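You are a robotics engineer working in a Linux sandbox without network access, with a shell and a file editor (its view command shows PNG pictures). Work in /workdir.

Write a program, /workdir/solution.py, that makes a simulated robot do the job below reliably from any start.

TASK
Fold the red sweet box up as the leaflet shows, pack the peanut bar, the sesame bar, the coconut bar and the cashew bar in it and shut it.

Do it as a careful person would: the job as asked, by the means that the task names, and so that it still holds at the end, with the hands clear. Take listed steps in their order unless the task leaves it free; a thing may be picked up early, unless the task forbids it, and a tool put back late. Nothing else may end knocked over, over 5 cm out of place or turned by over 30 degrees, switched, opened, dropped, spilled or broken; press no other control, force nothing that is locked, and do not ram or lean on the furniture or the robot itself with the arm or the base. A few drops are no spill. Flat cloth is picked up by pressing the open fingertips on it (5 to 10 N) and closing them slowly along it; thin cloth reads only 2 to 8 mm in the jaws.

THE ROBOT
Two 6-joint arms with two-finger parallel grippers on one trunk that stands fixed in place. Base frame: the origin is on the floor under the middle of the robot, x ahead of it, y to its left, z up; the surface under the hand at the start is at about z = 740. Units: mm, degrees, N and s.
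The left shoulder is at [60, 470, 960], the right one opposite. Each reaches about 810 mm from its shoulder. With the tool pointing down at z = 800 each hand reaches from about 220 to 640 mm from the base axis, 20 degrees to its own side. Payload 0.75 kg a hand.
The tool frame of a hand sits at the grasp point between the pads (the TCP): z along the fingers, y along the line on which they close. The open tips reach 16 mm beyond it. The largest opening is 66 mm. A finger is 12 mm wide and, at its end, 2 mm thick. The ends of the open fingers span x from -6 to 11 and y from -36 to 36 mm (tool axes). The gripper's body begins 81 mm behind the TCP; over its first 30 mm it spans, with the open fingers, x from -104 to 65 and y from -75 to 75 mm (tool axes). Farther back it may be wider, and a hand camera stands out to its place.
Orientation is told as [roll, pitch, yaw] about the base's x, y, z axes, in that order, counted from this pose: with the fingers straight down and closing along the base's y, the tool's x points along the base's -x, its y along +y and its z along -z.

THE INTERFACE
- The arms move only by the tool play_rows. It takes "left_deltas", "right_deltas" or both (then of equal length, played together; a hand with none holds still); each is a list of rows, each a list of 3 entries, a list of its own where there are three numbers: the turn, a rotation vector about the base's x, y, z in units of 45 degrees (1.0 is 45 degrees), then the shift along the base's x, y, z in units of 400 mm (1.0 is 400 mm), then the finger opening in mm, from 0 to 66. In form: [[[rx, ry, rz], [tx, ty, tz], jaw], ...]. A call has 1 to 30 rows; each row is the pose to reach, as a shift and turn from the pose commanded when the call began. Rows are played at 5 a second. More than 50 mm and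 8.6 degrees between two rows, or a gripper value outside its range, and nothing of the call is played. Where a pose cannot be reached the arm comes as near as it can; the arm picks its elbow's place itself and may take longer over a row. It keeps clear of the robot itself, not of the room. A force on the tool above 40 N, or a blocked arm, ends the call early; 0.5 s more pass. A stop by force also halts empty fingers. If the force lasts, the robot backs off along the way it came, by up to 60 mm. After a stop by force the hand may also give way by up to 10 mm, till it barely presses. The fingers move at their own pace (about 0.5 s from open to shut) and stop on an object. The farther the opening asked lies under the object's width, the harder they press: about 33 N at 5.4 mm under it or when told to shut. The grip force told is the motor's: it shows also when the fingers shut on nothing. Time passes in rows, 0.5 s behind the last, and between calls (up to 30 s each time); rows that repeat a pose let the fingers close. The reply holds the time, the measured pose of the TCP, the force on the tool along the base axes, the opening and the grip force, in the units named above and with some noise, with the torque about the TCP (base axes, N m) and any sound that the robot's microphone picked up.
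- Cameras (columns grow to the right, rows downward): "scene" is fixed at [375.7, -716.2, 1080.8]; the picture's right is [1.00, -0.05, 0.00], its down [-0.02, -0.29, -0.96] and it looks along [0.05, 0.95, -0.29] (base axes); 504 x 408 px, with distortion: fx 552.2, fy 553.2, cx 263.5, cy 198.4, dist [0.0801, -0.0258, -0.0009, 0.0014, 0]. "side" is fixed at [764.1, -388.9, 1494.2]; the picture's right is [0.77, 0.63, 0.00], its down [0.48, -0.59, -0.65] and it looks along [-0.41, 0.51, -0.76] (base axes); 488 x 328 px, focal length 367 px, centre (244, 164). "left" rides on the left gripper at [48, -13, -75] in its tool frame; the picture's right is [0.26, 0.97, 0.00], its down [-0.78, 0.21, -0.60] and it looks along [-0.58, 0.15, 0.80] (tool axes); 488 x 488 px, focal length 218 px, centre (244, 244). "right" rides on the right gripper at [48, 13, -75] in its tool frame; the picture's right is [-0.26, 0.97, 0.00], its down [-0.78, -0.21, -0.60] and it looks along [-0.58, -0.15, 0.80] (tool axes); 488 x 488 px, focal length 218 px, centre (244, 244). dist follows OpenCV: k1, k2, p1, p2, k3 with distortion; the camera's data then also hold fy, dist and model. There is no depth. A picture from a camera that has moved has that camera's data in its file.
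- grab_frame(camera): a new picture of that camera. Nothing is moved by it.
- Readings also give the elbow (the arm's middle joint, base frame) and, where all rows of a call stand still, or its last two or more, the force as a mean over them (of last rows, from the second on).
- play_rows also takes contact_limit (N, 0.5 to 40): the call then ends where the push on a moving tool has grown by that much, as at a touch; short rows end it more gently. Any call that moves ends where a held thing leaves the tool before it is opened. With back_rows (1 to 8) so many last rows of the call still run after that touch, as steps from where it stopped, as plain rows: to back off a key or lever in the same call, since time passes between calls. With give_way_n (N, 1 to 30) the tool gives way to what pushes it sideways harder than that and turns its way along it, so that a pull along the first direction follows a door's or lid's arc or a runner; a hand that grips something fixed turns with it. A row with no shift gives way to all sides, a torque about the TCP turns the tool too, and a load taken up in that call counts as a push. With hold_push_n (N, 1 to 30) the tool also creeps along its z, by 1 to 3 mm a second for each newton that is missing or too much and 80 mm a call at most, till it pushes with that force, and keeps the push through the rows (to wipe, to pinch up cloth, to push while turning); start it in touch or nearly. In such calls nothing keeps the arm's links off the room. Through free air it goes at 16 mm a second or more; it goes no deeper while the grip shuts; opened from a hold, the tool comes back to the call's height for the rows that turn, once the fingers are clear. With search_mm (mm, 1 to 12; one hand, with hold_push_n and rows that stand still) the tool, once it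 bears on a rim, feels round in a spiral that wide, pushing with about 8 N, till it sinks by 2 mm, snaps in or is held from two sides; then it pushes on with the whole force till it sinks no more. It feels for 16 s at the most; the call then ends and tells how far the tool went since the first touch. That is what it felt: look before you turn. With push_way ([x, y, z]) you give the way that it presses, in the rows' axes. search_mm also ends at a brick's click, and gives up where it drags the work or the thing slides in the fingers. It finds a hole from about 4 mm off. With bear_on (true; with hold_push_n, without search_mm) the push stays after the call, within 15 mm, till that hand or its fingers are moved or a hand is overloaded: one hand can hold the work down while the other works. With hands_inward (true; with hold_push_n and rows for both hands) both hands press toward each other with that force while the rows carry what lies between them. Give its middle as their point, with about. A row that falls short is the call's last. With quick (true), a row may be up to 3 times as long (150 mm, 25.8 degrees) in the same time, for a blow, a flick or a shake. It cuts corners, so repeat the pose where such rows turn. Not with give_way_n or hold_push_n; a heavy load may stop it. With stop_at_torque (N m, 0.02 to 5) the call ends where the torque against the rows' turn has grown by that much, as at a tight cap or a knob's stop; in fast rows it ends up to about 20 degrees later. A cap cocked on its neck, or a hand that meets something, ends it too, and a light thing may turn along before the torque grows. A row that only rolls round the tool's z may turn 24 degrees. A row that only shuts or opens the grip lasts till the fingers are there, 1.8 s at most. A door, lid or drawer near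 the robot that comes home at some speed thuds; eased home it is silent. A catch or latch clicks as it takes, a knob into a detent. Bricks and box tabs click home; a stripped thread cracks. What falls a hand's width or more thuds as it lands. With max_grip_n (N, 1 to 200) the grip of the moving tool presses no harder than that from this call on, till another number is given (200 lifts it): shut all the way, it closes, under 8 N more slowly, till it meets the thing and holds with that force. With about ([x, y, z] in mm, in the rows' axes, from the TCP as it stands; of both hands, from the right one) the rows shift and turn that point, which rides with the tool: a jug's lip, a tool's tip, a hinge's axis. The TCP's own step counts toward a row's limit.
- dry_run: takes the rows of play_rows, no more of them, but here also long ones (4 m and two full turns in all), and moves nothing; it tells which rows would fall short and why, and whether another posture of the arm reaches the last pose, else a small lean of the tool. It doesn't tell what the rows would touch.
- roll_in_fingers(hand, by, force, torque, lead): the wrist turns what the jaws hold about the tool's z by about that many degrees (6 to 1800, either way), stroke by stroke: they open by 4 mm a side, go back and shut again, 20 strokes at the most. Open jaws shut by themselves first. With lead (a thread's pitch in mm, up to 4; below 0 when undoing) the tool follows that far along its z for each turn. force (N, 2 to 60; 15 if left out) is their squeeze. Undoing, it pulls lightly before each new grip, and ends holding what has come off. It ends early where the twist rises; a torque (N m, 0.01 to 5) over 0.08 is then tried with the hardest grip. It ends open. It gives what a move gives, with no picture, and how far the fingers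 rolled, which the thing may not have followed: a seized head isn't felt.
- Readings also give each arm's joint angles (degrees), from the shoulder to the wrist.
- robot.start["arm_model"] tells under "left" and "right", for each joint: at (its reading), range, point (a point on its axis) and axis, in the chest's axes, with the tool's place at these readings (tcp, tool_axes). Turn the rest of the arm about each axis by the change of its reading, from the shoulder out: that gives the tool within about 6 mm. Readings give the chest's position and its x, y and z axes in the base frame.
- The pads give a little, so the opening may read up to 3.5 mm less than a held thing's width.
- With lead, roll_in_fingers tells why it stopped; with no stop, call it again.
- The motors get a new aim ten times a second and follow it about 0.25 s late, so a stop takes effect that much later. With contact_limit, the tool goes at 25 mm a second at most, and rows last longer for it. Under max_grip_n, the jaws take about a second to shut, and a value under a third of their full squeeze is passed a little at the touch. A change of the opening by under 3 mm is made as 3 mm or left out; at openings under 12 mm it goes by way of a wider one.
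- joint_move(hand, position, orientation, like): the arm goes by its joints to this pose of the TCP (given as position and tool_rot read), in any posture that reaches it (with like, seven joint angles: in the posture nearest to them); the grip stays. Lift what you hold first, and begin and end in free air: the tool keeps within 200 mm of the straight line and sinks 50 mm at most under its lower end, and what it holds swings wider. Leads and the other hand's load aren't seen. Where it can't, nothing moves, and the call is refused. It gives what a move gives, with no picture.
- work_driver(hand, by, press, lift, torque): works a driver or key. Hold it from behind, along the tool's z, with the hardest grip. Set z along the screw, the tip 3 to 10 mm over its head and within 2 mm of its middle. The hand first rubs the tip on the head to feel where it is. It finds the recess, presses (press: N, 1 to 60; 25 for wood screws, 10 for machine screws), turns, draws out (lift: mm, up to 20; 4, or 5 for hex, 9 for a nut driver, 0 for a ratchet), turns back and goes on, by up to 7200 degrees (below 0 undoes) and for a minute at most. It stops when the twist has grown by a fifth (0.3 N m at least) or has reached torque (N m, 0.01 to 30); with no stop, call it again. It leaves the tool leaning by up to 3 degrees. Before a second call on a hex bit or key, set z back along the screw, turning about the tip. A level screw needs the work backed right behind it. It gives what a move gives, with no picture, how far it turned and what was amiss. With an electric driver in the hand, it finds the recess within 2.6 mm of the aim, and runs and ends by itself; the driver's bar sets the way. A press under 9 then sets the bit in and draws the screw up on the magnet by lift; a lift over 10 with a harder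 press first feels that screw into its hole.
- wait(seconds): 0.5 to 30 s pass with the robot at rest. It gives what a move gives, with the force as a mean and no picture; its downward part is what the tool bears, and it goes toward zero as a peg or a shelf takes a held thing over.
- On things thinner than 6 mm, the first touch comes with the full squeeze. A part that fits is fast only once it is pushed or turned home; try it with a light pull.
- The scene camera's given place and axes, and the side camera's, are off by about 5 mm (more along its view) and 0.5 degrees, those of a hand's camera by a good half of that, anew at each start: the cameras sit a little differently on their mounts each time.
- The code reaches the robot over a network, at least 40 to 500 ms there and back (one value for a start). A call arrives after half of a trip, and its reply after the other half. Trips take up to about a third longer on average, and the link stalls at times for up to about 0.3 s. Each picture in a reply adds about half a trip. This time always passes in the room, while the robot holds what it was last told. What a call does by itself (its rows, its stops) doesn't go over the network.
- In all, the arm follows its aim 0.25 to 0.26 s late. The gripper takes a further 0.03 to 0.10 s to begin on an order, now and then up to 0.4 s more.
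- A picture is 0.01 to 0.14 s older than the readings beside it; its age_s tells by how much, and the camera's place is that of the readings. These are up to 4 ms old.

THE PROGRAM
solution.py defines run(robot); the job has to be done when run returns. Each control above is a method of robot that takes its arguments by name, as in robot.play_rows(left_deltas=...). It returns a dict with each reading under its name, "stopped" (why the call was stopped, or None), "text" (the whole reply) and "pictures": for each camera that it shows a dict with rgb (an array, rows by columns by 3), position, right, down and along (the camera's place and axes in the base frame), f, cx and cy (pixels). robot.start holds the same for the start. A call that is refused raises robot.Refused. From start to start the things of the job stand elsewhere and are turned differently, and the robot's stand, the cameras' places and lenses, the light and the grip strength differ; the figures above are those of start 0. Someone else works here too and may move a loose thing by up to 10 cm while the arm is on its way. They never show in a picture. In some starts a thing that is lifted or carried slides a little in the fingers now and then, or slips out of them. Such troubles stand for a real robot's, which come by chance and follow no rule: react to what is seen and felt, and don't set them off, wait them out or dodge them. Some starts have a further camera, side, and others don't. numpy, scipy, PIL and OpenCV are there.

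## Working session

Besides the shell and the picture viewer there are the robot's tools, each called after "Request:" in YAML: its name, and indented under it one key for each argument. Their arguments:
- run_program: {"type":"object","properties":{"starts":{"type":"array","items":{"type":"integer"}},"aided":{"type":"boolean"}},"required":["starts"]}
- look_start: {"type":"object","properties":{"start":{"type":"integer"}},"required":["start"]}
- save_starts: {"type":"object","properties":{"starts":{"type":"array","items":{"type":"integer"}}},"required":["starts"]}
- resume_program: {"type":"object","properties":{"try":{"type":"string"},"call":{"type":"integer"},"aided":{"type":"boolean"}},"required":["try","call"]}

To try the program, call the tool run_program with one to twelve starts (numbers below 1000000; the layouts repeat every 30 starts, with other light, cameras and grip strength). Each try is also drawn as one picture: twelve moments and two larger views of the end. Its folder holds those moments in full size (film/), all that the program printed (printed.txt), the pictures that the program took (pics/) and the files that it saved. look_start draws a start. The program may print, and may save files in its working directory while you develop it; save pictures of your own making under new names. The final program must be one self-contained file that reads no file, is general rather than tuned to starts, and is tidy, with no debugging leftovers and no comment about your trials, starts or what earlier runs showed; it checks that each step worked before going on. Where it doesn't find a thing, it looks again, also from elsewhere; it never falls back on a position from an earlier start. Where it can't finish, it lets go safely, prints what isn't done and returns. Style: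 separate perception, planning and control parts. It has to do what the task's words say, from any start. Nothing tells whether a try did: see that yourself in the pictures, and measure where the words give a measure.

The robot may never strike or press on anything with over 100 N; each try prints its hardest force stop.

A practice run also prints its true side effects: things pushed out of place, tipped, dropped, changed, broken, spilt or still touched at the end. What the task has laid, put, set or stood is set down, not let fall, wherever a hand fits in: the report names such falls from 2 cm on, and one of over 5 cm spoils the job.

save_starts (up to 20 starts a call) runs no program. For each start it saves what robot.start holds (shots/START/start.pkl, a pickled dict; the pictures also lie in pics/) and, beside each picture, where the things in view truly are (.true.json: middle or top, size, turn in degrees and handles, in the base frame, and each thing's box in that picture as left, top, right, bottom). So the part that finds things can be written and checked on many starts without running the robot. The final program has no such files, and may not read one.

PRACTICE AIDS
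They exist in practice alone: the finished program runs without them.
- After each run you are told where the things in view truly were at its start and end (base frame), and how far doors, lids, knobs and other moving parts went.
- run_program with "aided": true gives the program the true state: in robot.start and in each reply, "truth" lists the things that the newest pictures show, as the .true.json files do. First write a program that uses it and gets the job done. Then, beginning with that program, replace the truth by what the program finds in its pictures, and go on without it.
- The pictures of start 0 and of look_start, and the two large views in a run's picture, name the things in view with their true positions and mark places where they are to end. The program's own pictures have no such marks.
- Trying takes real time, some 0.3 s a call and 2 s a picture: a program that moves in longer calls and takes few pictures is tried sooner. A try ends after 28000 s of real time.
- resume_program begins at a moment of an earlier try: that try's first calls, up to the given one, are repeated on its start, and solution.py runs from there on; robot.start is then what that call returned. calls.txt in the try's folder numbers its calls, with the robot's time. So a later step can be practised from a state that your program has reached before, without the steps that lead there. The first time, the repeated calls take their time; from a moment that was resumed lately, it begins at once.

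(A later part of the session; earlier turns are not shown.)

```bash
cd /workdir && cat src/00_head.py src/10_models.py
```

```text
"""Fold the red sweet box as the leaflet shows, pack the four bars in it and shut it.

Parts: models (box, hand, arm), perception, control, planning, the job.
Units: mm, degrees, N.  Box axes: u towards the lid, v to the left, w up.
"""
import cv2
import numpy as np
from scipy.ndimage import map_coordinates
from scipy.optimize import minimize
from scipy.spatial import cKDTree
from scipy.spatial.transform import Rotation

HANDS = ("left", "right")
SIGN = {"left": 1, "right": -1}
OTHER = {"left": "right", "right": "left"}
TABLE = 740.0
UP = np.array([0.0, 0.0, 1.0])
DOWNWARD = np.diag([-1.0, 1.0, -1.0])
FLIP = np.array([1.0, -1.0, 1.0])
DEG = np.pi / 180


class Trouble(Exception):
    """An action did not go as planned."""


def vec(*values):
    return np.array(values, float)


def unit(v):
    return np.asarray(v, float) / np.linalg.norm(v)


def turn(rotvec):
    """Rotation matrix of a rotation vector given in degrees."""
    return cv2.Rodrigues(np.asarray(rotvec, float) * DEG)[0]


def turn_of(R):
    """Rotation vector, in degrees, of a rotation matrix."""
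    return Rotation.from_matrix(R).as_rotvec(degrees=True)


def attitude(roll, pitch, yaw):
    return turn((0, 0, yaw)) @ turn((0, pitch, 0)) @ turn((roll, 0, 0)) @ DOWNWARD


def leaning(tilt, toward, yaw=0.0):
    """Axes of a hand that points down at this yaw and then leans its wrist towards a compass angle."""
    return turn(tilt * vec(-sind(toward), cosd(toward), 0)) @ attitude(0, 0, yaw)


def squared_up(M):
    u, _, v = np.linalg.svd(np.asarray(M, float))
    return u @ v


def skew(v):
    return np.array([[0, -v[2], v[1]], [v[2], 0, -v[0]], [-v[1], v[0], 0]])


def wrap(angle, period=360.0):
    return (angle + period / 2) % period - period / 2


def lattice(xs, ys, z):
    """Points over all pairs of these x and y, as an array of rows by columns by 3."""
    x, y = np.meshgrid(xs, ys)
    return np.stack([x, y, np.full(x.shape, float(z))], -1)


def cosd(a):
    return np.cos(a * DEG)


def sind(a):
    return np.sin(a * DEG)


# ======================================================================== models

CARD = 3.0


def blank_panels():
    """name -> (parent, point on the crease, crease axis, outline), all as the blank lies flat."""
    def strip(u0, u1, v0, v1=None):
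        return [(u0, -v0), (u1, -(v1 or v0)), (u1, v1 or v0), (u0, v0)]

    panels = {
        "base": (None, (0, 0), (1, 0), strip(-62.6, 62.6, 101.5)),
        "front": ("base", (-62.6, 0), (0, 1), strip(-103.7, -62.6, 101.5)),
        "top": ("front", (-103.7, 0), (0, 1), strip(-110.4, -103.7, 98.8)),
        "inner": ("top", (-110.4, 0), (0, 1), strip(-148.5, -110.4, 96, 98.8)),
        "back": ("base", (62.6, 0), (0, -1), strip(62.6, 103.4, 101.5)),
        "lid": ("back", (103.4, 0), (0, -1), strip(103.4, 218.9, 97.1)),
        "flap": ("lid", (218.9, 0), (0, -1), strip(218.9, 251.2, 93, 81)),
    }
    for hand, s in SIGN.items():
        def mirrored(*points):
            return [(u, s * v) for u, v in points][::s]

        panels[hand + " side"] = ("base", (0, s * 101.5), (s, 0), mirrored(
            (-59.2, 101.5), (59.2, 101.5), (59.2, 142.7), (-59.2, 142.7)))
        panels[hand + " front ear"] = (hand + " side", (-59.2, 0), (0, 1), mirrored(
            (-112.4, 104), (-59.2, 104), (-59.2, 141.2), (-92, 141.2), (-112.4, 131)))
        panels[hand + " back ear"] = (hand + " side", (59.2, 0), (0, -1), mirrored(
            (59.2, 104), (107.6, 104), (107.6, 131), (88, 141.2), (59.2, 141.2)))
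        panels[hand + " wing"] = ("lid", (0, s * 97.1), (s, 0), mirrored(
            (109.5, 97.1), (211, 97.1), (199, 130.2), (147, 130.2), (132, 123.5), (119, 112.5)))
    return panels


PANELS = blank_panels()
INDEX = {name: i for i, name in enumerate(PANELS)}
OUTLINES = [np.array(panel[3], float) for panel in PANELS.values()]


def carried_by():
    """[i, j] tells whether folding crease j moves panel i."""
    table = np.zeros((len(PANELS), len(PANELS)), bool)
    for name, i in INDEX.items():
        while name != "base":
            table[i, INDEX[name]] = True
            name = PANELS[name][0]
    return table


def rim_samples(step=4.0):
    """Rows of (panel, u, v, du, dv) along all outlines."""
    rows = []
    for i, outline in enumerate(OUTLINES):
        for a, b in zip(outline, np.roll(outline, -1, 0)):
            n = max(1, int(np.linalg.norm(b - a) / step))
            rows += [(i, *(a + (b - a) * (k + 0.5) / n), *unit(b - a)) for k in range(n)]
    return np.array(rows)


def half_spaces(outline):
    edge = np.roll(outline, -1, 0) - outline
    sides = np.c_[edge[:, 1], -edge[:, 0], np.zeros(len(edge))] / np.linalg.norm(edge, axis=1)[:, None]
    return np.vstack([sides, UP, -UP]), np.r_[(sides[:, :2] * outline).sum(1), CARD, 0]


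CARRIED_BY = carried_by()
RIM = rim_samples()
RIM_PANEL = RIM[:, 0].astype(int)
SOLIDS = [half_spaces(outline) for outline in OUTLINES]
CUT = np.array([sum((normals[:-2] @ vec(u + dv, v - du, 0) < offsets[:-2]).all() for normals, offsets in SOLIDS) == 0
                for _, u, v, du, dv in RIM])


class Box:
    """The box in one state: x, y, z, two tilts and yaw of its base, then the crease angles."""

    def __init__(self, state):
        self.state = np.array(state, float)
        self.p = self.state[:3]
        self.yaw = self.state[5]
        self.R = turn((*self.state[3:5], 0)) @ turn((0, 0, self.yaw))
        axes, origins, pivots, hinges = [], [], [], []
        for i, (parent, crease, axis, _) in enumerate(PANELS.values()):
            R, t = (axes[INDEX[parent]], origins[INDEX[parent]]) if parent else (self.R, self.p)
            crease, axis = vec(*crease, CARD / 2), vec(*axis, 0)
            fold = turn(axis * (self.state[5 + i] if parent else 0))
            pivots.append(R @ crease + t)
            hinges.append(R @ axis)
            axes.append(R @ fold)
            origins.append(t + R @ (crease - fold @ crease))
        self.axes, self.origins = np.array(axes), np.array(origins)
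        self.pivots, self.hinges = np.array(pivots), np.array(hinges)

    def __getitem__(self, name):
        return self.state[5 + INDEX[name]]

    @property
    def curl(self):
        """The angle from the front wall to the inner wall, 180 when it is doubled."""
        return self["top"] + self["inner"]

    def folded(self, angles):
        state = self.state.copy()
        for name, angle in angles.items():
            state[5 + INDEX[name]] = angle
        return Box(state)

    def moved(self, x, y, yaw):
        return Box(np.r_[x, y, self.state[2:5], yaw, self.state[6:]])

    def at(self, u, v, w=0.0, panel="base"):
        """Where a point given on the flat blank is now; w is 0 on the outer face."""
        return self.axes[INDEX[panel]] @ vec(u, v, w) + self.origins[INDEX[panel]]

    def local(self, points):
        return (points - self.p) @ self.R

    def rim(self, w=CARD / 2):
        """Points along the outlines of all panels."""
        flat = np.c_[RIM[:, 1:3], np.full(len(RIM), w)]
        return np.einsum("nij,nj->ni", self.axes[RIM_PANEL], flat) + self.origins[RIM_PANEL]

    def off(self, other):
        """How far any point of this box lies from the same point of the other."""
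        return np.linalg.norm(self.rim() - other.rim(), axis=1).max()

    def distances(self, points):
        """For each panel, roughly how near the nearest of these points comes to it."""
        return vec(*[((points - t) @ R @ normals.T - offsets).max(1).min()
                     for R, t, (normals, offsets) in zip(self.axes, self.origins, SOLIDS)])

    def first_hit(self, eye, rays):
        """For rays eye + t * ray: the panel met first (or -1) and its t."""
        nearest, panel = np.full(len(rays), np.inf), np.full(len(rays), -1)
        for i, (normals, offsets) in enumerate(SOLIDS):
            slope = rays @ self.axes[i] @ normals.T
            slope[np.abs(slope) < 1e-9] = 1e-9
            t = (offsets - normals @ ((eye - self.origins[i]) @ self.axes[i])) / slope
            enter, leave = np.where(slope < 0, t, -np.inf).max(1), np.where(slope > 0, t, np.inf).min(1)
            hit = (enter < leave) & (enter > 0) & (enter < nearest)
            nearest[hit], panel[hit] = enter[hit], i
        return panel, nearest


FLAT = Box(np.r_[0, 0, TABLE, np.zeros(2 + len(PANELS))])
BLANK_AREA = sum(cv2.contourArea(np.float32(outline)) for outline in OUTLINES)

TIP_X, TIP_Z = 2.8, 15.6
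TIP = vec(TIP_X, 0, TIP_Z)


def shell(*sections, step=9.0):
    """Points on a solid given by its cross-sections (z, x from, x to, y from, y to)."""
    def spaced(a, b, length):
        return np.linspace(a, b, 2 + int(length / step))

    points = []
    for a, b in zip(sections, sections[1:]):
        for z, x0, x1, y0, y1 in spaced(a, b, abs(b[0] - a[0])):
            points += [(x, y, z) for x in spaced(x0, x1, x1 - x0) for y in spaced(y0, y1, y1 - y0)
                       if x in (x0, x1) or y in (y0, y1) or z in (sections[0][0], sections[-1][0])]
    return np.array(points)


FINGER = shell((TIP_Z, -2.3, 7.9, 0, 2.4), (-25, -21, 19, 3.3, 19), (-48, -31, 28, 5, 25), (-81, -24, 20, 6, 27), step=5)
BLOCKS = [shell((z0, *section), (z1, *section), step=12) for z0, z1, *section in (
    (-77, -105, -33, 22, -75, 75), (-72, -97, 22, 65, -28, 28), (-98, -140, -105, -38, -25, 25),
    (-105, -225, -40, 28, -36, 36))]
GRIPPER = np.vstack(BLOCKS)
BALL = np.array([unit(p) for p in shell((-1, -1, 1, -1, 1), (1, -1, 1, -1, 1), step=0.6)])
STAND_FRONT, STAND_TOP, LEAFLET_FOOT = 178.0, 833.0, 598.0

HUES = {"peanut bar": (25, 13), "sesame bar": (271, 25), "coconut bar": (130, 22), "cashew bar": (219, 22)}
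BAR, LABEL = vec(82, 34, 17), vec(60, 28)
BAR_SHELL = shell(*((z, -BAR[0] / 2, BAR[0] / 2, -BAR[1] / 2, BAR[1] / 2) for z in (0, BAR[2])), step=6)


class Bar:
    """A bar lying flat: the middle of its underside, and the direction of its length."""

    def __init__(self, x, y, z, yaw):
        self.p, self.yaw, self.R = vec(x, y, z), yaw, turn((0, 0, yaw))

    def outline(self):
        return BAR_SHELL @ self.R.T + self.p

    def off(self, other):
        return np.linalg.norm(self.p - other.p) + BAR[0] / 2 * abs(sind(self.yaw - other.yaw))


def hand_parts(jaw):
    """Points over the two fingers and the blocks of a hand with this opening, in its tool frame."""
    finger = FINGER + vec(0, jaw / 2, 0)
    return [finger, finger * vec(1, -1, 1), *BLOCKS]


def camera_mount(hand):
    """Nominal place and axes (right, down, along as columns) of a hand's camera in its tool frame."""
    s = SIGN[hand]
    axes = [[s * 0.2555, 0.9668, 0], [-0.7755, s * 0.205, -0.597], [-0.5773, s * 0.1523, 0.8022]]
    return vec(48.2, -s * 13.1, -74.4), squared_up(np.transpose(axes))


class Chain:
    """Kinematics of one arm by its readings, from the robot's own description."""

    def __init__(self, model, chest, chest_axes):
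        used = [0, 1, 3, 4, 5, 6]
        R = squared_up(np.transpose(chest_axes))
        self.at = np.array(model["at"])[used]
        self.limits = np.array(model["range"])[used].T
        self.points = np.array(model["point"])[used] @ R.T + chest
        self.axes = np.array([unit(R @ model["axis"][j]) for j in used])
        self.tcp = R @ model["tcp"] + chest
        self.tool = R @ squared_up(np.transpose(model["tool_axes"]))

    def frames(self, q):
        R, t, points, axes = np.eye(3), np.zeros(3), [], []
        for angle, point, axis in zip(q - self.at, self.points, self.axes):
            points.append(R @ point + t)
            axes.append(R @ axis)
            step = turn(axis * angle)
            t = t + R @ (point - step @ point)
            R = R @ step
        return R @ self.tcp + t, R @ self.tool, np.array(points), np.array(axes)

    def pose(self, q):
        return self.frames(q)[:2]

    def jacobian(self, q, point=None):
        """mm and degrees of a point riding on the tool, for each degree of each joint."""
        p, _, points, axes = self.frames(q)
        return np.vstack([np.cross(axes, (p if point is None else point) - points).T * DEG, axes.T])

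    def solve(self, p, R, q):
        """Joint angles near q for this pose, and by how much they miss it."""
        weight = vec(1, 1, 1, 3, 3, 3)
        for _ in range(40):
            p1, R1, points, axes = self.frames(q)
            miss = np.r_[p - p1, cv2.Rodrigues(R @ R1.T)[0].ravel() / DEG] * weight
            if np.abs(miss).max() < 0.02:
                break
            J = np.vstack([np.cross(axes, p1 - points).T * DEG, axes.T]) * weight[:, None]
            step = np.linalg.solve(J.T @ J + 0.003 * np.eye(6), J.T @ miss)
            q = np.clip(q + step * min(1, 18 / np.abs(step).max()), *self.limits)
        return q, np.linalg.norm(miss)
```

```bash
cd /workdir && cat src/20_perception.py
```

```text
# ==================================================================== perception

class View:
    """One picture with its camera.  eye and R are moved to their best estimates by World."""

    def __init__(self, name, picture):
        self.name, self.rgb = name, picture["rgb"]
        self.eye = self.told_eye = np.array(picture["position"], float)
        self.R = self.told_R = squared_up(np.transpose([picture[k] for k in ("right", "down", "along")]))
        self.focal = vec(picture["f"], picture.get("fy") or picture["f"])
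        self.centre = vec(picture["cx"], picture["cy"]) - 0.5
        self.dist = picture.get("dist")
        self.q = self.gap = None
        self.image = cv2.GaussianBlur(self.rgb.astype(np.float32), (0, 0), 0.7)
        r, g, b = cv2.split(self.image)
        self.size = vec(r.shape[1], r.shape[0])
        self.light = np.maximum(r, np.maximum(g, b))
        self.redness = r - np.maximum(g, b)
        self.red = ((self.redness > 0.22 * r + 4) & (g - b < 0.5 * self.redness)).astype(np.float32)
        self.dark = 0.27 * np.percentile(self.light, 85)
        self.clear = np.float32(self.light > self.dark)
        self.evidence = np.where(self.red > 0, 1, -self.clear)
        around = cv2.morphologyEx(np.maximum(self.redness, 0), cv2.MORPH_CLOSE, np.ones((9, 9), np.uint8))
        self.groove = np.clip((around - self.redness) / (around + 10), 0, 1) * (around > 15)

    def silhouette(self, parts):
        """A mask of the convex solids that these clouds of points span."""
        mask = np.zeros(self.red.shape, np.uint8)
        for points in parts:
            pixels = self.project(points[(points - self.eye) @ self.R[:, 2] > 15])
            if len(pixels):
                cv2.fillConvexPoly(mask, cv2.convexHull(np.int32(pixels * 4)), 1, shift=2)
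        return mask

    def cover(self, parts):
        """Take no evidence against anything from where these parts of the robot lie in the picture."""
        self.clear[cv2.dilate(self.silhouette(parts), np.ones((5, 5), np.uint8)) > 0] = 0
        self.evidence = np.where(self.red > 0, 1, -self.clear)

    def project(self, points):
        X = (points - self.eye) @ self.R
        depth = np.maximum(X[..., 2], 1e-3)
        x, y = X[..., 0] / depth, X[..., 1] / depth
        if self.dist is not None:
            k1, k2, p1, p2, k3 = self.dist
            r2 = np.minimum(x * x + y * y, 1)
            k = 1 + r2 * (k1 + r2 * (k2 + r2 * k3))
            x, y = x * k + 2 * p1 * x * y + p2 * (r2 + 2 * x * x), y * k + p1 * (r2 + 2 * y * y) + 2 * p2 * x * y
        return np.stack([x, y], -1) * self.focal + self.centre

    def rays(self, pixels):
        x = (np.asarray(pixels, float) - self.centre) / self.focal
        if self.dist is not None and x.size:
            x = cv2.undistortPoints(x.reshape(-1, 1, 2), np.eye(3), vec(*self.dist)).reshape(x.shape)
        return np.concatenate([x, np.ones(x.shape[:-1] + (1,))], -1) @ self.R.T

    def shows(self, points, pixels, border=3):
        ahead = (points - self.eye) @ self.R[:, 2] > 25
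        return ahead & (pixels > border).all(-1) & (pixels < self.size - 1 - border).all(-1)

    def read(self, image, points):
        """Values of an image where these points lie in it, and 0 for points out of the picture."""
        pixels = self.project(points)
        return sample(image, pixels) * self.shows(points, pixels)

    def colours(self):
        """Hue, saturation and brightness, all relative to the grey of the table."""
        points = lattice(np.arange(220, 600, 12), np.arange(-420, 420, 12), TABLE).reshape(-1, 3)
        rgb = np.transpose([self.read(channel, points) for channel in cv2.split(self.image)])
        grey = rgb[(rgb.max(1) > 1.3 * self.dark) & (rgb.min(1) > 0.7 * rgb.max(1))]
        grey = np.median(grey, 0) if len(grey) > 5 else np.full(3, self.dark / 0.27)
        return cv2.split(cv2.cvtColor(np.float32(self.image / grey), cv2.COLOR_RGB2HSV))

    def slope(self, points, normals):
        """Pixels along each picture normal for a shift of each point by 1 mm along x, y, z."""
        X, n = (points - self.eye) @ self.R, normals * self.focal
        return np.c_[n / X[:, 2:], -(n * X[:, :2]).sum(1) / X[:, 2] ** 2] @ self.R.T


def sample(image, pixels):
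    return map_coordinates(image, [pixels[..., 1], pixels[..., 0]], order=1, mode="nearest")


def across(view, points, tangents, inward):
    """Pixels of edge points, their picture normals pointing away from inward, and pixels per mm."""
    pixels = view.project(points)
    along = view.project(points + tangents) - pixels
    scale = np.linalg.norm(along, axis=1) + 1e-9
    normals = np.c_[along[:, 1], -along[:, 0]] / scale[:, None]
    normals *= -np.sign(((view.project(inward) - pixels) * normals).sum(1))[:, None]
    return pixels, normals, scale


def steepest_fall(profiles, allowed, steps, least):
    """Where each profile (at half-pixel steps) falls most, and whether it falls enough."""
    fall, steps = profiles[:, 4:-8] - profiles[:, 8:-4], steps[6:-6]
    score = np.where(allowed, fall, 0) * (1 - 0.3 * (steps / steps[-1]) ** 2)
    rows, j = np.arange(len(score)), score.argmax(1)
    found = (score[rows, j] > least) & (j > 0) & (j < len(steps) - 1)
    j = np.clip(j, 1, len(steps) - 2)
    a, b, c = fall[rows, j - 1], fall[rows, j], fall[rows, j + 1]
    return steps[j] + 0.25 * np.clip((a - c) / np.minimum(a - 2 * b + c, -1e-6), -2, 2), found


def search_lines(pixels, normals, reach):
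    steps = np.arange(-reach - 3, reach + 3.01, 0.5)
    return steps, pixels[:, None] + normals[:, None] * steps[None, :, None]


def in_sight(box, view, points):
    """Which of these points on the box the picture shows, unhidden by the box itself."""
    sight = points - view.eye
    unhidden = box.first_hit(view.eye, sight)[1] > 1 - 1.5 / np.linalg.norm(sight, axis=1)
    return unhidden & view.shows(points, view.project(points))


def rim_axes(box):
    """For each rim point: along the rim, into the inner face, and out of the panel."""
    axes = box.axes[RIM_PANEL]
    tangent, face = np.einsum("nij,nj->ni", axes[:, :, :2], RIM[:, 3:5]), axes[:, :, 2]
    return tangent, face, np.cross(tangent, face)


def outline_edges(box, view, reach):
    """Match the outline of the box against the red in the picture.

    Returns the panels, points, picture normals, matched pixels and weights of the matches.
    """
    outer, (tangent, face, outward) = box.rim(0), rim_axes(box)
    inner_seen = (((view.eye - outer) * face).sum(1) > CARD / 2)[:, None]
    near, far = outer + face * CARD * inner_seen, outer + face * CARD * ~inner_seen
    rim_seen = ((view.eye - outer) * outward).sum(1) > 0
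    rim_lit = (rim_seen & (outward[:, 2] > np.where(inner_seen, face, -face)[:, 2] - 0.3))[:, None]
    points = np.where(rim_lit, far, near)
    pixels, normals, scale = across(view, points, tangent, np.where(rim_lit, near, points - outward))
    dark_rim = np.where(rim_seen, np.abs(((view.project(far) - pixels) * normals).sum(1)), 0)[:, None]
    i = np.nonzero(in_sight(box, view, points) & (scale > 0.12))[0]
    for beyond in (1.0, 3.0):
        i = i[box.first_hit(view.eye, view.rays(pixels[i] + normals[i] * (dark_rim[i] + beyond)))[0] < 0]
    steps, lines = search_lines(pixels[i], normals[i], reach)
    red = sample(view.red, lines)
    behind = sample(view.clear, lines[:, 12:] + (normals[i] * dark_rim[i])[:, None])
    allowed = (red[:, :-12] > 0.5) & (red[:, 12:] < 0.5) & (behind > 0.5)
    shift, found = steepest_fall(sample(view.redness, lines), allowed, steps, 6)
    i, shift = i[found], shift[found]
    return RIM_PANEL[i], points[i], normals[i], pixels[i] + normals[i] * shift[:, None], np.minimum(1, scale[i] * 4 / 3)


def cut_rims(box, view):
    """The rim points where the picture should show the card's cut, which is not red, with red on both sides."""
    points, (tangent, face, outward) = box.rim(), rim_axes(box)
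    sight = view.eye - points
    distance = np.linalg.norm(sight, axis=1)
    width = CARD * (sight * outward).sum(1) / distance ** 2 * view.focal[0]
    pixels, normals, scale = across(view, points, tangent, points + face)
    i = np.nonzero(CUT & (width > 0.8) & (width < 8) & (scale > 0.2) & (points[:, 2] > TABLE + 6))[0]
    i = i[in_sight(box, view, points[i])]
    for side in (-1, 1):
        i = i[box.first_hit(view.eye, view.rays(pixels[i] + side * normals[i] * (width[i, None] / 2 + 2)))[0] >= 0]
    return RIM_PANEL[i], points[i], normals[i], pixels[i], np.minimum(1, scale[i])


def rim_edges(box, view, reach):
    """Match cut rims that lie before other panels against the grooves in the red; returns as outline_edges does."""
    panel, points, normals, pixels, weight = cut_rims(box, view)
    steps, lines = search_lines(pixels, normals, reach)
    groove = sample(view.groove, lines)
    peak = (groove * (1 - 0.5 * (steps / steps[-1]) ** 2)).argmax(1)
    depth = groove[np.arange(len(peak)), peak]
    share = np.maximum(groove - 0.5 * depth[:, None], 0) * (np.abs(steps - steps[peak, None]) < 4)
    shift = share @ steps / (share.sum(1) + 1e-9)
    i = (depth > 0.25) & (np.abs(shift) < reach)
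    return panel[i], points[i], normals[i], pixels[i] + normals[i] * shift[i, None], 0.5 * weight[i]


def finger_edges(view, p, R, reach):
    """Match the ends of the open fingers against the dark shapes in their own camera's picture."""
    s, points, tangents, inward = SIGN[view.name], [], [], []
    for side, near_x, far_x in ((-s, 13.7, -3.2), (s, 12.9, -5.9)):
        corners = [vec(x, side * view.gap / 2, z) for x, z in ((near_x, 0), (7.9, TIP_Z), (-2.3, TIP_Z), (far_x, 0))]
        for a, b in zip(corners, corners[1:]):
            for t in np.linspace(0.2, 0.8, 7):
                points.append(a + (b - a) * t)
                tangents.append(unit(b - a))
                inward.append(vec(TIP_X, a[1], 5))
    points = np.array(points) @ R.T + p
    pixels, normals, _ = across(view, points, np.array(tangents) @ R.T, np.array(inward) @ R.T + p)
    steps, lines = search_lines(pixels, normals, reach)
    light = sample(view.light, lines)
    allowed = (light[:, :-12] < 1.3 * view.dark) & (light[:, 12:] > 1.7 * light[:, :-12])
    shift, found = steepest_fall(-light, allowed, steps, 12)
    return points[found], normals[found], (pixels + normals * shift[:, None])[found]


def find_blank(views):
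    """x, y and yaw of the flat blank, by matching its shape to the red seen on the table; None if it is not seen."""
    cell = 5.0
    table = lattice(np.arange(-100, 900, cell), np.arange(-700, 700, cell), TABLE + CARD)
    votes = np.float32(sum(view.read(view.evidence, table) * (0.5 if view.name in HANDS else 1) for view in views))
    half, best = 60, (0, None)
    for yaw in range(-180, 180, 3):
        shape = np.zeros((2 * half + 1, 2 * half + 1), np.uint8)
        for outline in OUTLINES:
            corners = outline @ turn((0, 0, yaw))[:2, :2].T / cell + half
            cv2.fillConvexPoly(shape, np.int32(corners * 16), 1, shift=4)
        pattern = 2.0 * shape - cv2.dilate(shape, np.ones((7, 7), np.uint8))
        pattern[cv2.erode(shape, np.ones((9, 9), np.uint8)) > 0] = 0.3
        score = cv2.filter2D(votes, -1, np.float32(pattern), borderType=cv2.BORDER_CONSTANT)
        k = np.unravel_index(score.argmax(), score.shape)
        if score[k] > best[0]:
            best = score[k], (*table[k][:2], yaw)
    return best[1] if best[1] and agreement(FLAT.moved(*best[1]), views) > 0.25 * BLANK_AREA else None


def agreement(box, views, rims=False):
    """The area of red, in square mm, that a box in this state explains, less the area where red is missing."""
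    total, panels = 0.0, np.split(box.rim(), np.flatnonzero(np.diff(RIM_PANEL)) + 1)
    for view in views:
        mask = view.silhouette(panels)
        pixel = np.linalg.norm(view.eye - box.p) / view.focal[0]
        total += cv2.mean(view.evidence, mask)[0] * cv2.countNonZero(mask) * pixel ** 2
        if rims and view.name in HANDS:
            total += 50 * (sample(view.groove, cut_rims(box, view)[3]) - 0.15).sum()
    return total


def search_place(box, views):
    """Shift and turn the box, in ever smaller steps, for as long as it agrees better with the pictures."""
    best = agreement(box, views)
    for step in (32, 16, 8, 4):
        for _ in range(8):
            trials = [box.moved(*box.state[[0, 1, 5]] + step * way) for axis in np.diag([1, 1, 0.4]) for way in (axis, -axis)]
            scores = [agreement(trial, views) for trial in trials]
            if max(scores) < best + 40 * step:
                break
            box, best = trials[np.argmax(scores)], max(scores)
    return box


def displaced(box, views):
    """The box at another place, if the views clearly show it there; else None."""
    found = search_place(box, views)
    return found if found.off(box) > 12 and agreement(found, views) > agreement(box, views) + 2000 else None


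def search_angles(box, views, names):
    """Try each of these creases all through its range, also against the next one, and keep what agrees best."""
    guess, slots = box.state, [5 + INDEX[name] for name in names]
    axis = dict(zip(names, np.eye(len(guess))[slots]))
    ways = list(axis.values()) + [axis[a] - axis[b] for a in names for b in names
                                  if CARRIED_BY[INDEX[b], INDEX[a]] and a != b]

    def worth(state):
        return agreement(Box(state), views, rims=True) - 100 * np.log1p(((state - guess) / 10) ** 2).sum()

    state = guess
    for steps in (np.arange(-96, 61, 6), np.arange(-9, 10, 3)):
        for way in ways:
            trials = [s for s in state + steps[:, None] * way if (s[slots] > np.minimum(guess[slots], 0) - 13).all() and (s[slots] < 115).all()]
            state = max(trials, key=worth, default=state)
    return Box(state)


def bar_pattern():
    """Points over a bar's top, with weights that favour colour round the label and none on it."""
    points = lattice(np.arange(-40, 40.1, 2), np.arange(-16, 16.1, 2), BAR[2]).reshape(-1, 3)
    label = np.linalg.norm(np.maximum(np.abs(points[:, :2]) - (LABEL / 2 - 6), 0), axis=1) < 6.5
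    return points, np.where(label, -0.5 / label.sum(), 0.5 / (~label).sum())


BAR_TOP, BAR_WEIGHTS = bar_pattern()


def tint(view, name):
    """1 where the picture has the colour of this bar, -1 where it has not, 0 where it is too dark to tell."""
    (hue, saturation, brightness), (wanted, leeway) = view.colours(), HUES[name]
    chroma = saturation * brightness / (brightness + 0.2)
    coloured = np.clip((chroma - 0.08) / 0.14, 0, 1) * (np.abs(wrap(hue - wanted)) < leeway)
    return cv2.GaussianBlur(np.where((view.clear == 0) & (coloured < 0.5), 0, 2 * coloured - 1), (0, 0), 0.8)


def find_bar(views, name, near=None, least=0.4):
    """The bar of this name as these views show it, or None.  near is where it should be, which is tried first."""
    tints = [tint(view, name) for view in views]

    def matches(bar):
        return vec(*[view.read(image, BAR_TOP @ bar.R.T + bar.p) @ BAR_WEIGHTS for view, image in zip(views, tints)])

    def refine(first):
        sharp = vec(*[min(2, view.focal[0] / np.linalg.norm(view.eye - first.p)) ** 2 for view in views])

        def moved(by):
            return Bar(*first.p + vec(*by[:2], 0), first.yaw + by[2])

        bar = moved(minimize(lambda by: -matches(moved(by)) @ sharp / sharp.max(), np.zeros(3), method="Nelder-Mead",
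                             options={"initial_simplex": np.eye(4, 3) * vec(4, 4, 6), "xatol": 0.2, "fatol": 0.002}).x)
        return matches(bar).max(), bar

    def candidate(floor, cell=3.0):
        table = lattice(np.arange(150, 720, cell), np.arange(-650, 650, cell), floor + BAR[2])
        votes = np.float32(sum(np.maximum(view.read(image, table), 0) for view, image in zip(views, tints)))
        best = (-np.inf,)
        for yaw in range(0, 180, 12):
            pattern = np.zeros((33, 33), np.float32)
            column, row = np.int32(np.round((BAR_TOP @ turn((0, 0, yaw)).T)[:, :2] / cell) + 16).T
            np.add.at(pattern, (row, column), BAR_WEIGHTS)
            score = cv2.filter2D(votes, -1, pattern, borderType=cv2.BORDER_CONSTANT)
            k = np.unravel_index(score.argmax(), score.shape)
            best = max(best, (score[k], *table[k][:2], floor, yaw))
        return Bar(*best[1:])

    found = [refine(near)] if near else []
    for floor in (TABLE, TABLE + CARD + BAR[2]):
        if not found or max(match for match, _ in found) < 0.65:
            found.append(refine(candidate(floor)))
    match, bar = max(found, key=lambda pair: pair[0] + 0.1 * (pair is found[0]))
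    return bar if match > least else None


def bare_table(views, points):
    """Which of these points some view shows as bare table: grey, evenly lit and free of edges."""
    bare = np.zeros(points.shape[:-1], bool)
    for view in views:
        _, saturation, brightness = view.colours()
        rough = cv2.morphologyEx(brightness, cv2.MORPH_GRADIENT, np.ones((5, 5), np.uint8))
        grey = (saturation < 0.14) & (brightness > 0.55) & (brightness < 1.8) & (rough < 0.18 * brightness)
        bare |= view.read(np.float32(grey), points) > 0.9
    return bare


class World:
    """One Gaussian estimate of the arms' reading errors, the cameras' mounts and the box."""

    ARM_SPREAD = [1.2, 0.8, 0.8, 2.8, 1.8, 3.0] + [2.5] * 3 + [0.3] * 3 + [3.0] * 3 + [0.3] * 3
    PART = {"left": slice(0, 18), "right": slice(18, 36), "scene": slice(36, 42), "side": slice(42, 48),
            "box": slice(48, 53 + len(PANELS))}

    def __init__(self, chains):
        self.chains = chains
        fixed = [6.0] * 3 + [0.5] * 3
        spread = self.ARM_SPREAD * 2 + fixed * 2 + [20, 20, 0.1, 0.05, 0.05, 5] + [0.3] * (len(PANELS) - 1)
        self.x = np.zeros(len(spread))
        self.x[self.PART["box"].start + 2] = TABLE
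        self.cov = np.diag(np.square(spread))

    @property
    def box(self):
        return Box(self.x[self.PART["box"]])

    def slot(self, name):
        pose = {"x": 0, "y": 1, "z": 2, "roll": 3, "pitch": 4, "yaw": 5}
        return self.PART["box"].start + (pose[name] if name in pose else 5 + INDEX[name])

    def expect(self, name, value, spread):
        """Forget what was known of one number of the box and take this guess for it."""
        i = self.slot(name)
        self.cov[i, :] = self.cov[:, i] = 0
        self.cov[i, i] = spread ** 2
        self.x[i] = value

    def spread(self, name):
        return np.sqrt(self.cov[self.slot(name), self.slot(name)])

    def tool(self, hand, q):
        """True pose of the TCP at these joint readings."""
        x, shoulder = self.x[self.PART[hand]], self.chains[hand].points[1]
        p, R = self.chains[hand].pose(q + x[:6])
        stand = turn(x[9:12])
        return stand @ (p - shoulder) + shoulder + x[6:9], stand @ R

    def joints(self, hand, p, R, near):
        """Joint readings at which the TCP truly has this pose, and by how much they miss it."""
        x, shoulder = self.x[self.PART[hand]], self.chains[hand].points[1]
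        stand = turn(x[9:12]).T
        q, miss = self.chains[hand].solve(stand @ (p - x[6:9] - shoulder) + shoulder, stand @ R, near + x[:6])
        return q - x[:6], miss

    def parts(self, hand, q, gap):
        """Clouds of points that span the fingers, the blocks of the hand, the forearm and the upper arm."""
        (p, R), joints = self.tool(hand, q), self.chains[hand].frames(q + self.x[self.PART[hand]][:6])[2]
        return [part @ R.T + p for part in hand_parts(gap)] + [
            np.vstack([joints[a] + 45 * BALL, joints[b] + 45 * BALL]) for a, b in ((4, 3), (3, 2), (2, 1))]

    def place(self, view, jitter=np.zeros(6)):
        """Put the view's camera at its best estimate; returns how that depends on the unknowns."""
        part, D = self.PART[view.name], np.zeros((6, len(self.x)))
        x = self.x[part]
        if view.name in HANDS:
            p, R = self.tool(view.name, view.q)
            offset, axes = camera_mount(view.name)
            view.eye, view.R = p + R @ (offset + x[12:15]), R @ turn(x[15:18]) @ axes
            chain, zero = self.chains[view.name], np.zeros((3, 3))
            D[:, part] = np.hstack([chain.jacobian(view.q + x[:6], view.eye), np.block(
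                [[np.eye(3), -skew(view.eye - chain.points[1]) * DEG, R, zero], [zero, np.eye(3), zero, R]])])
        else:
            view.eye, view.R = view.told_eye + x[:3], turn(x[3:]) @ view.told_R
            D[:, part] = np.eye(6)
        view.eye, view.R = view.eye + jitter[:3], turn(jitter[3:]) @ view.R
        return D

    def assume(self, box, names=(), shift=5.0):
        """Take the place of this box, and its angles at these creases, as rough guesses."""
        for name in names:
            self.expect(name, box[name], 7)
        for name, value, spread in zip(("x", "y", "yaw"), box.state[[0, 1, 5]], (shift, shift, 0.4 * shift)):
            self.expect(name, value, spread)

    def update(self, views, names):
        """Find the box anew in these views, with any angles at these creases; returns the number of good matches.

        Several first guesses are refined, and the one that explains the pictures best is kept.
        """
        for name in list(PANELS)[1:]:
            self.cov[self.slot(name), self.slot(name)] += float(abs(self.box[name]) > 5)
        boxes = [self.box, search_angles(self.box, views, names)]
        shifted = search_place(boxes[1], views)
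        if shifted.off(boxes[1]) > 12:
            boxes += [search_angles(search_place(boxes[0], views), views, names), shifted]
        before, results = (self.x, self.cov), []
        for k, box in enumerate(boxes):
            if all(box.off(other) > 3 for other in boxes[:k]):
                self.x, self.cov = map(np.copy, before)
                self.assume(box, names)
                matches = self.absorb(views, (14, 8, 5, 3, 3))
                results.append((matches + agreement(self.box, views) / 100 - 6 * k, matches, self.x, self.cov))
        _, matches, self.x, self.cov = max(results, key=lambda result: result[0])
        for view in views:
            self.place(view)
        return matches

    def absorb(self, views, reaches=(8, 5, 3, 3), fingers=False, jitter=1.0):
        """Refine all unknowns by these views; returns the number of good edge matches."""
        n, prior = len(self.x), np.r_[self.x, np.zeros(6 * len(views))]
        stiffness = np.diag(np.r_[np.zeros(n), np.tile(1 / np.square(jitter * vec(.4, .4, .4, .1, .1, .1)), len(views))])
        stiffness[:n, :n] = np.linalg.inv(self.cov)
        state = prior.copy()
        for reach in reaches:
            noise, matches = max(0.7, reach / 5), [None] * len(views)
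            for _ in range(4):
                box, normal, pull, good = self.box, stiffness.copy(), stiffness @ (prior - state), 0
                for k, view in enumerate(views):
                    own = slice(n + 6 * k, n + 6 * k + 6)
                    D = self.place(view, state[own])
                    if matches[k] is None:
                        matches[k] = self._match(box, view, reach, fingers)
                    J, miss, weight = self._linearise(box, view, D, *matches[k], len(state), own)
                    weight = weight / (1 + (miss / noise) ** 2) / (3 * noise ** 2)
                    normal += J.T @ (J * weight[:, None])
                    pull += J.T @ (weight * miss)
                    good += int((np.abs(miss) < 1).sum())
                state += np.linalg.solve(normal, pull)
                self.x = state[:n].copy()
        self.cov = np.linalg.inv(normal)[:n, :n]
        return good

    def _match(self, box, view, reach, fingers):
        panel, points, normals, pixels, weight = map(
            np.concatenate, zip(outline_edges(box, view, reach), rim_edges(box, view, min(reach, 6))))
        flat = np.einsum("ni,nij->nj", points - box.origins[panel], box.axes[panel])
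        own = None
        if fingers and view.name in HANDS and view.gap > 60:
            p, R = self._tool_of(view)
            tips, tip_normals, tip_pixels = finger_edges(view, p, R, reach)
            own = (tips - p) @ R, tip_normals, tip_pixels
        return (panel, flat, normals, pixels, weight), own

    def _tool_of(self, view):
        x, (offset, axes) = self.x[self.PART[view.name]], camera_mount(view.name)
        R = view.R @ (turn(x[15:18]) @ axes).T
        return view.eye - R @ (offset + x[12:15]), R

    def _linearise(self, box, view, D, edges, tips, size, own):
        panel, flat, normals, pixels, weight = edges
        points = np.einsum("nij,nj->ni", box.axes[panel], flat) + box.origins[panel]
        G, J, first = view.slope(points, normals), np.zeros((len(panel), size)), self.PART["box"].start
        J[:, own] = -np.c_[G, np.cross(points - view.eye, G) * DEG]
        J[:, :len(self.x)] = J[:, own] @ D
        J[:, first:first + 6] = np.c_[G, np.cross(points - box.p, G) * DEG]
        swing = (np.cross(box.hinges, points[:, None] - box.pivots) * G[:, None]).sum(2) * DEG
        J[:, first + 6:len(self.x)] = (swing * CARRIED_BY[panel])[:, 1:]
        miss = ((pixels - view.project(points)) * normals).sum(1)
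        if tips is not None:
            p, R = self._tool_of(view)
            points, mount = tips[0] @ R.T + p, self.PART[view.name].start + 12
            G, K = view.slope(points, tips[1]), np.zeros((len(points), size))
            K[:, mount:mount + 6] = -np.c_[G @ R, np.cross(points - view.eye, G) @ R * DEG]
            J, weight = np.vstack([J, K]), np.r_[weight, np.ones(len(K))]
            miss = np.r_[miss, ((tips[2] - view.project(points)) * tips[1]).sum(1)]
        return J, miss, weight
```

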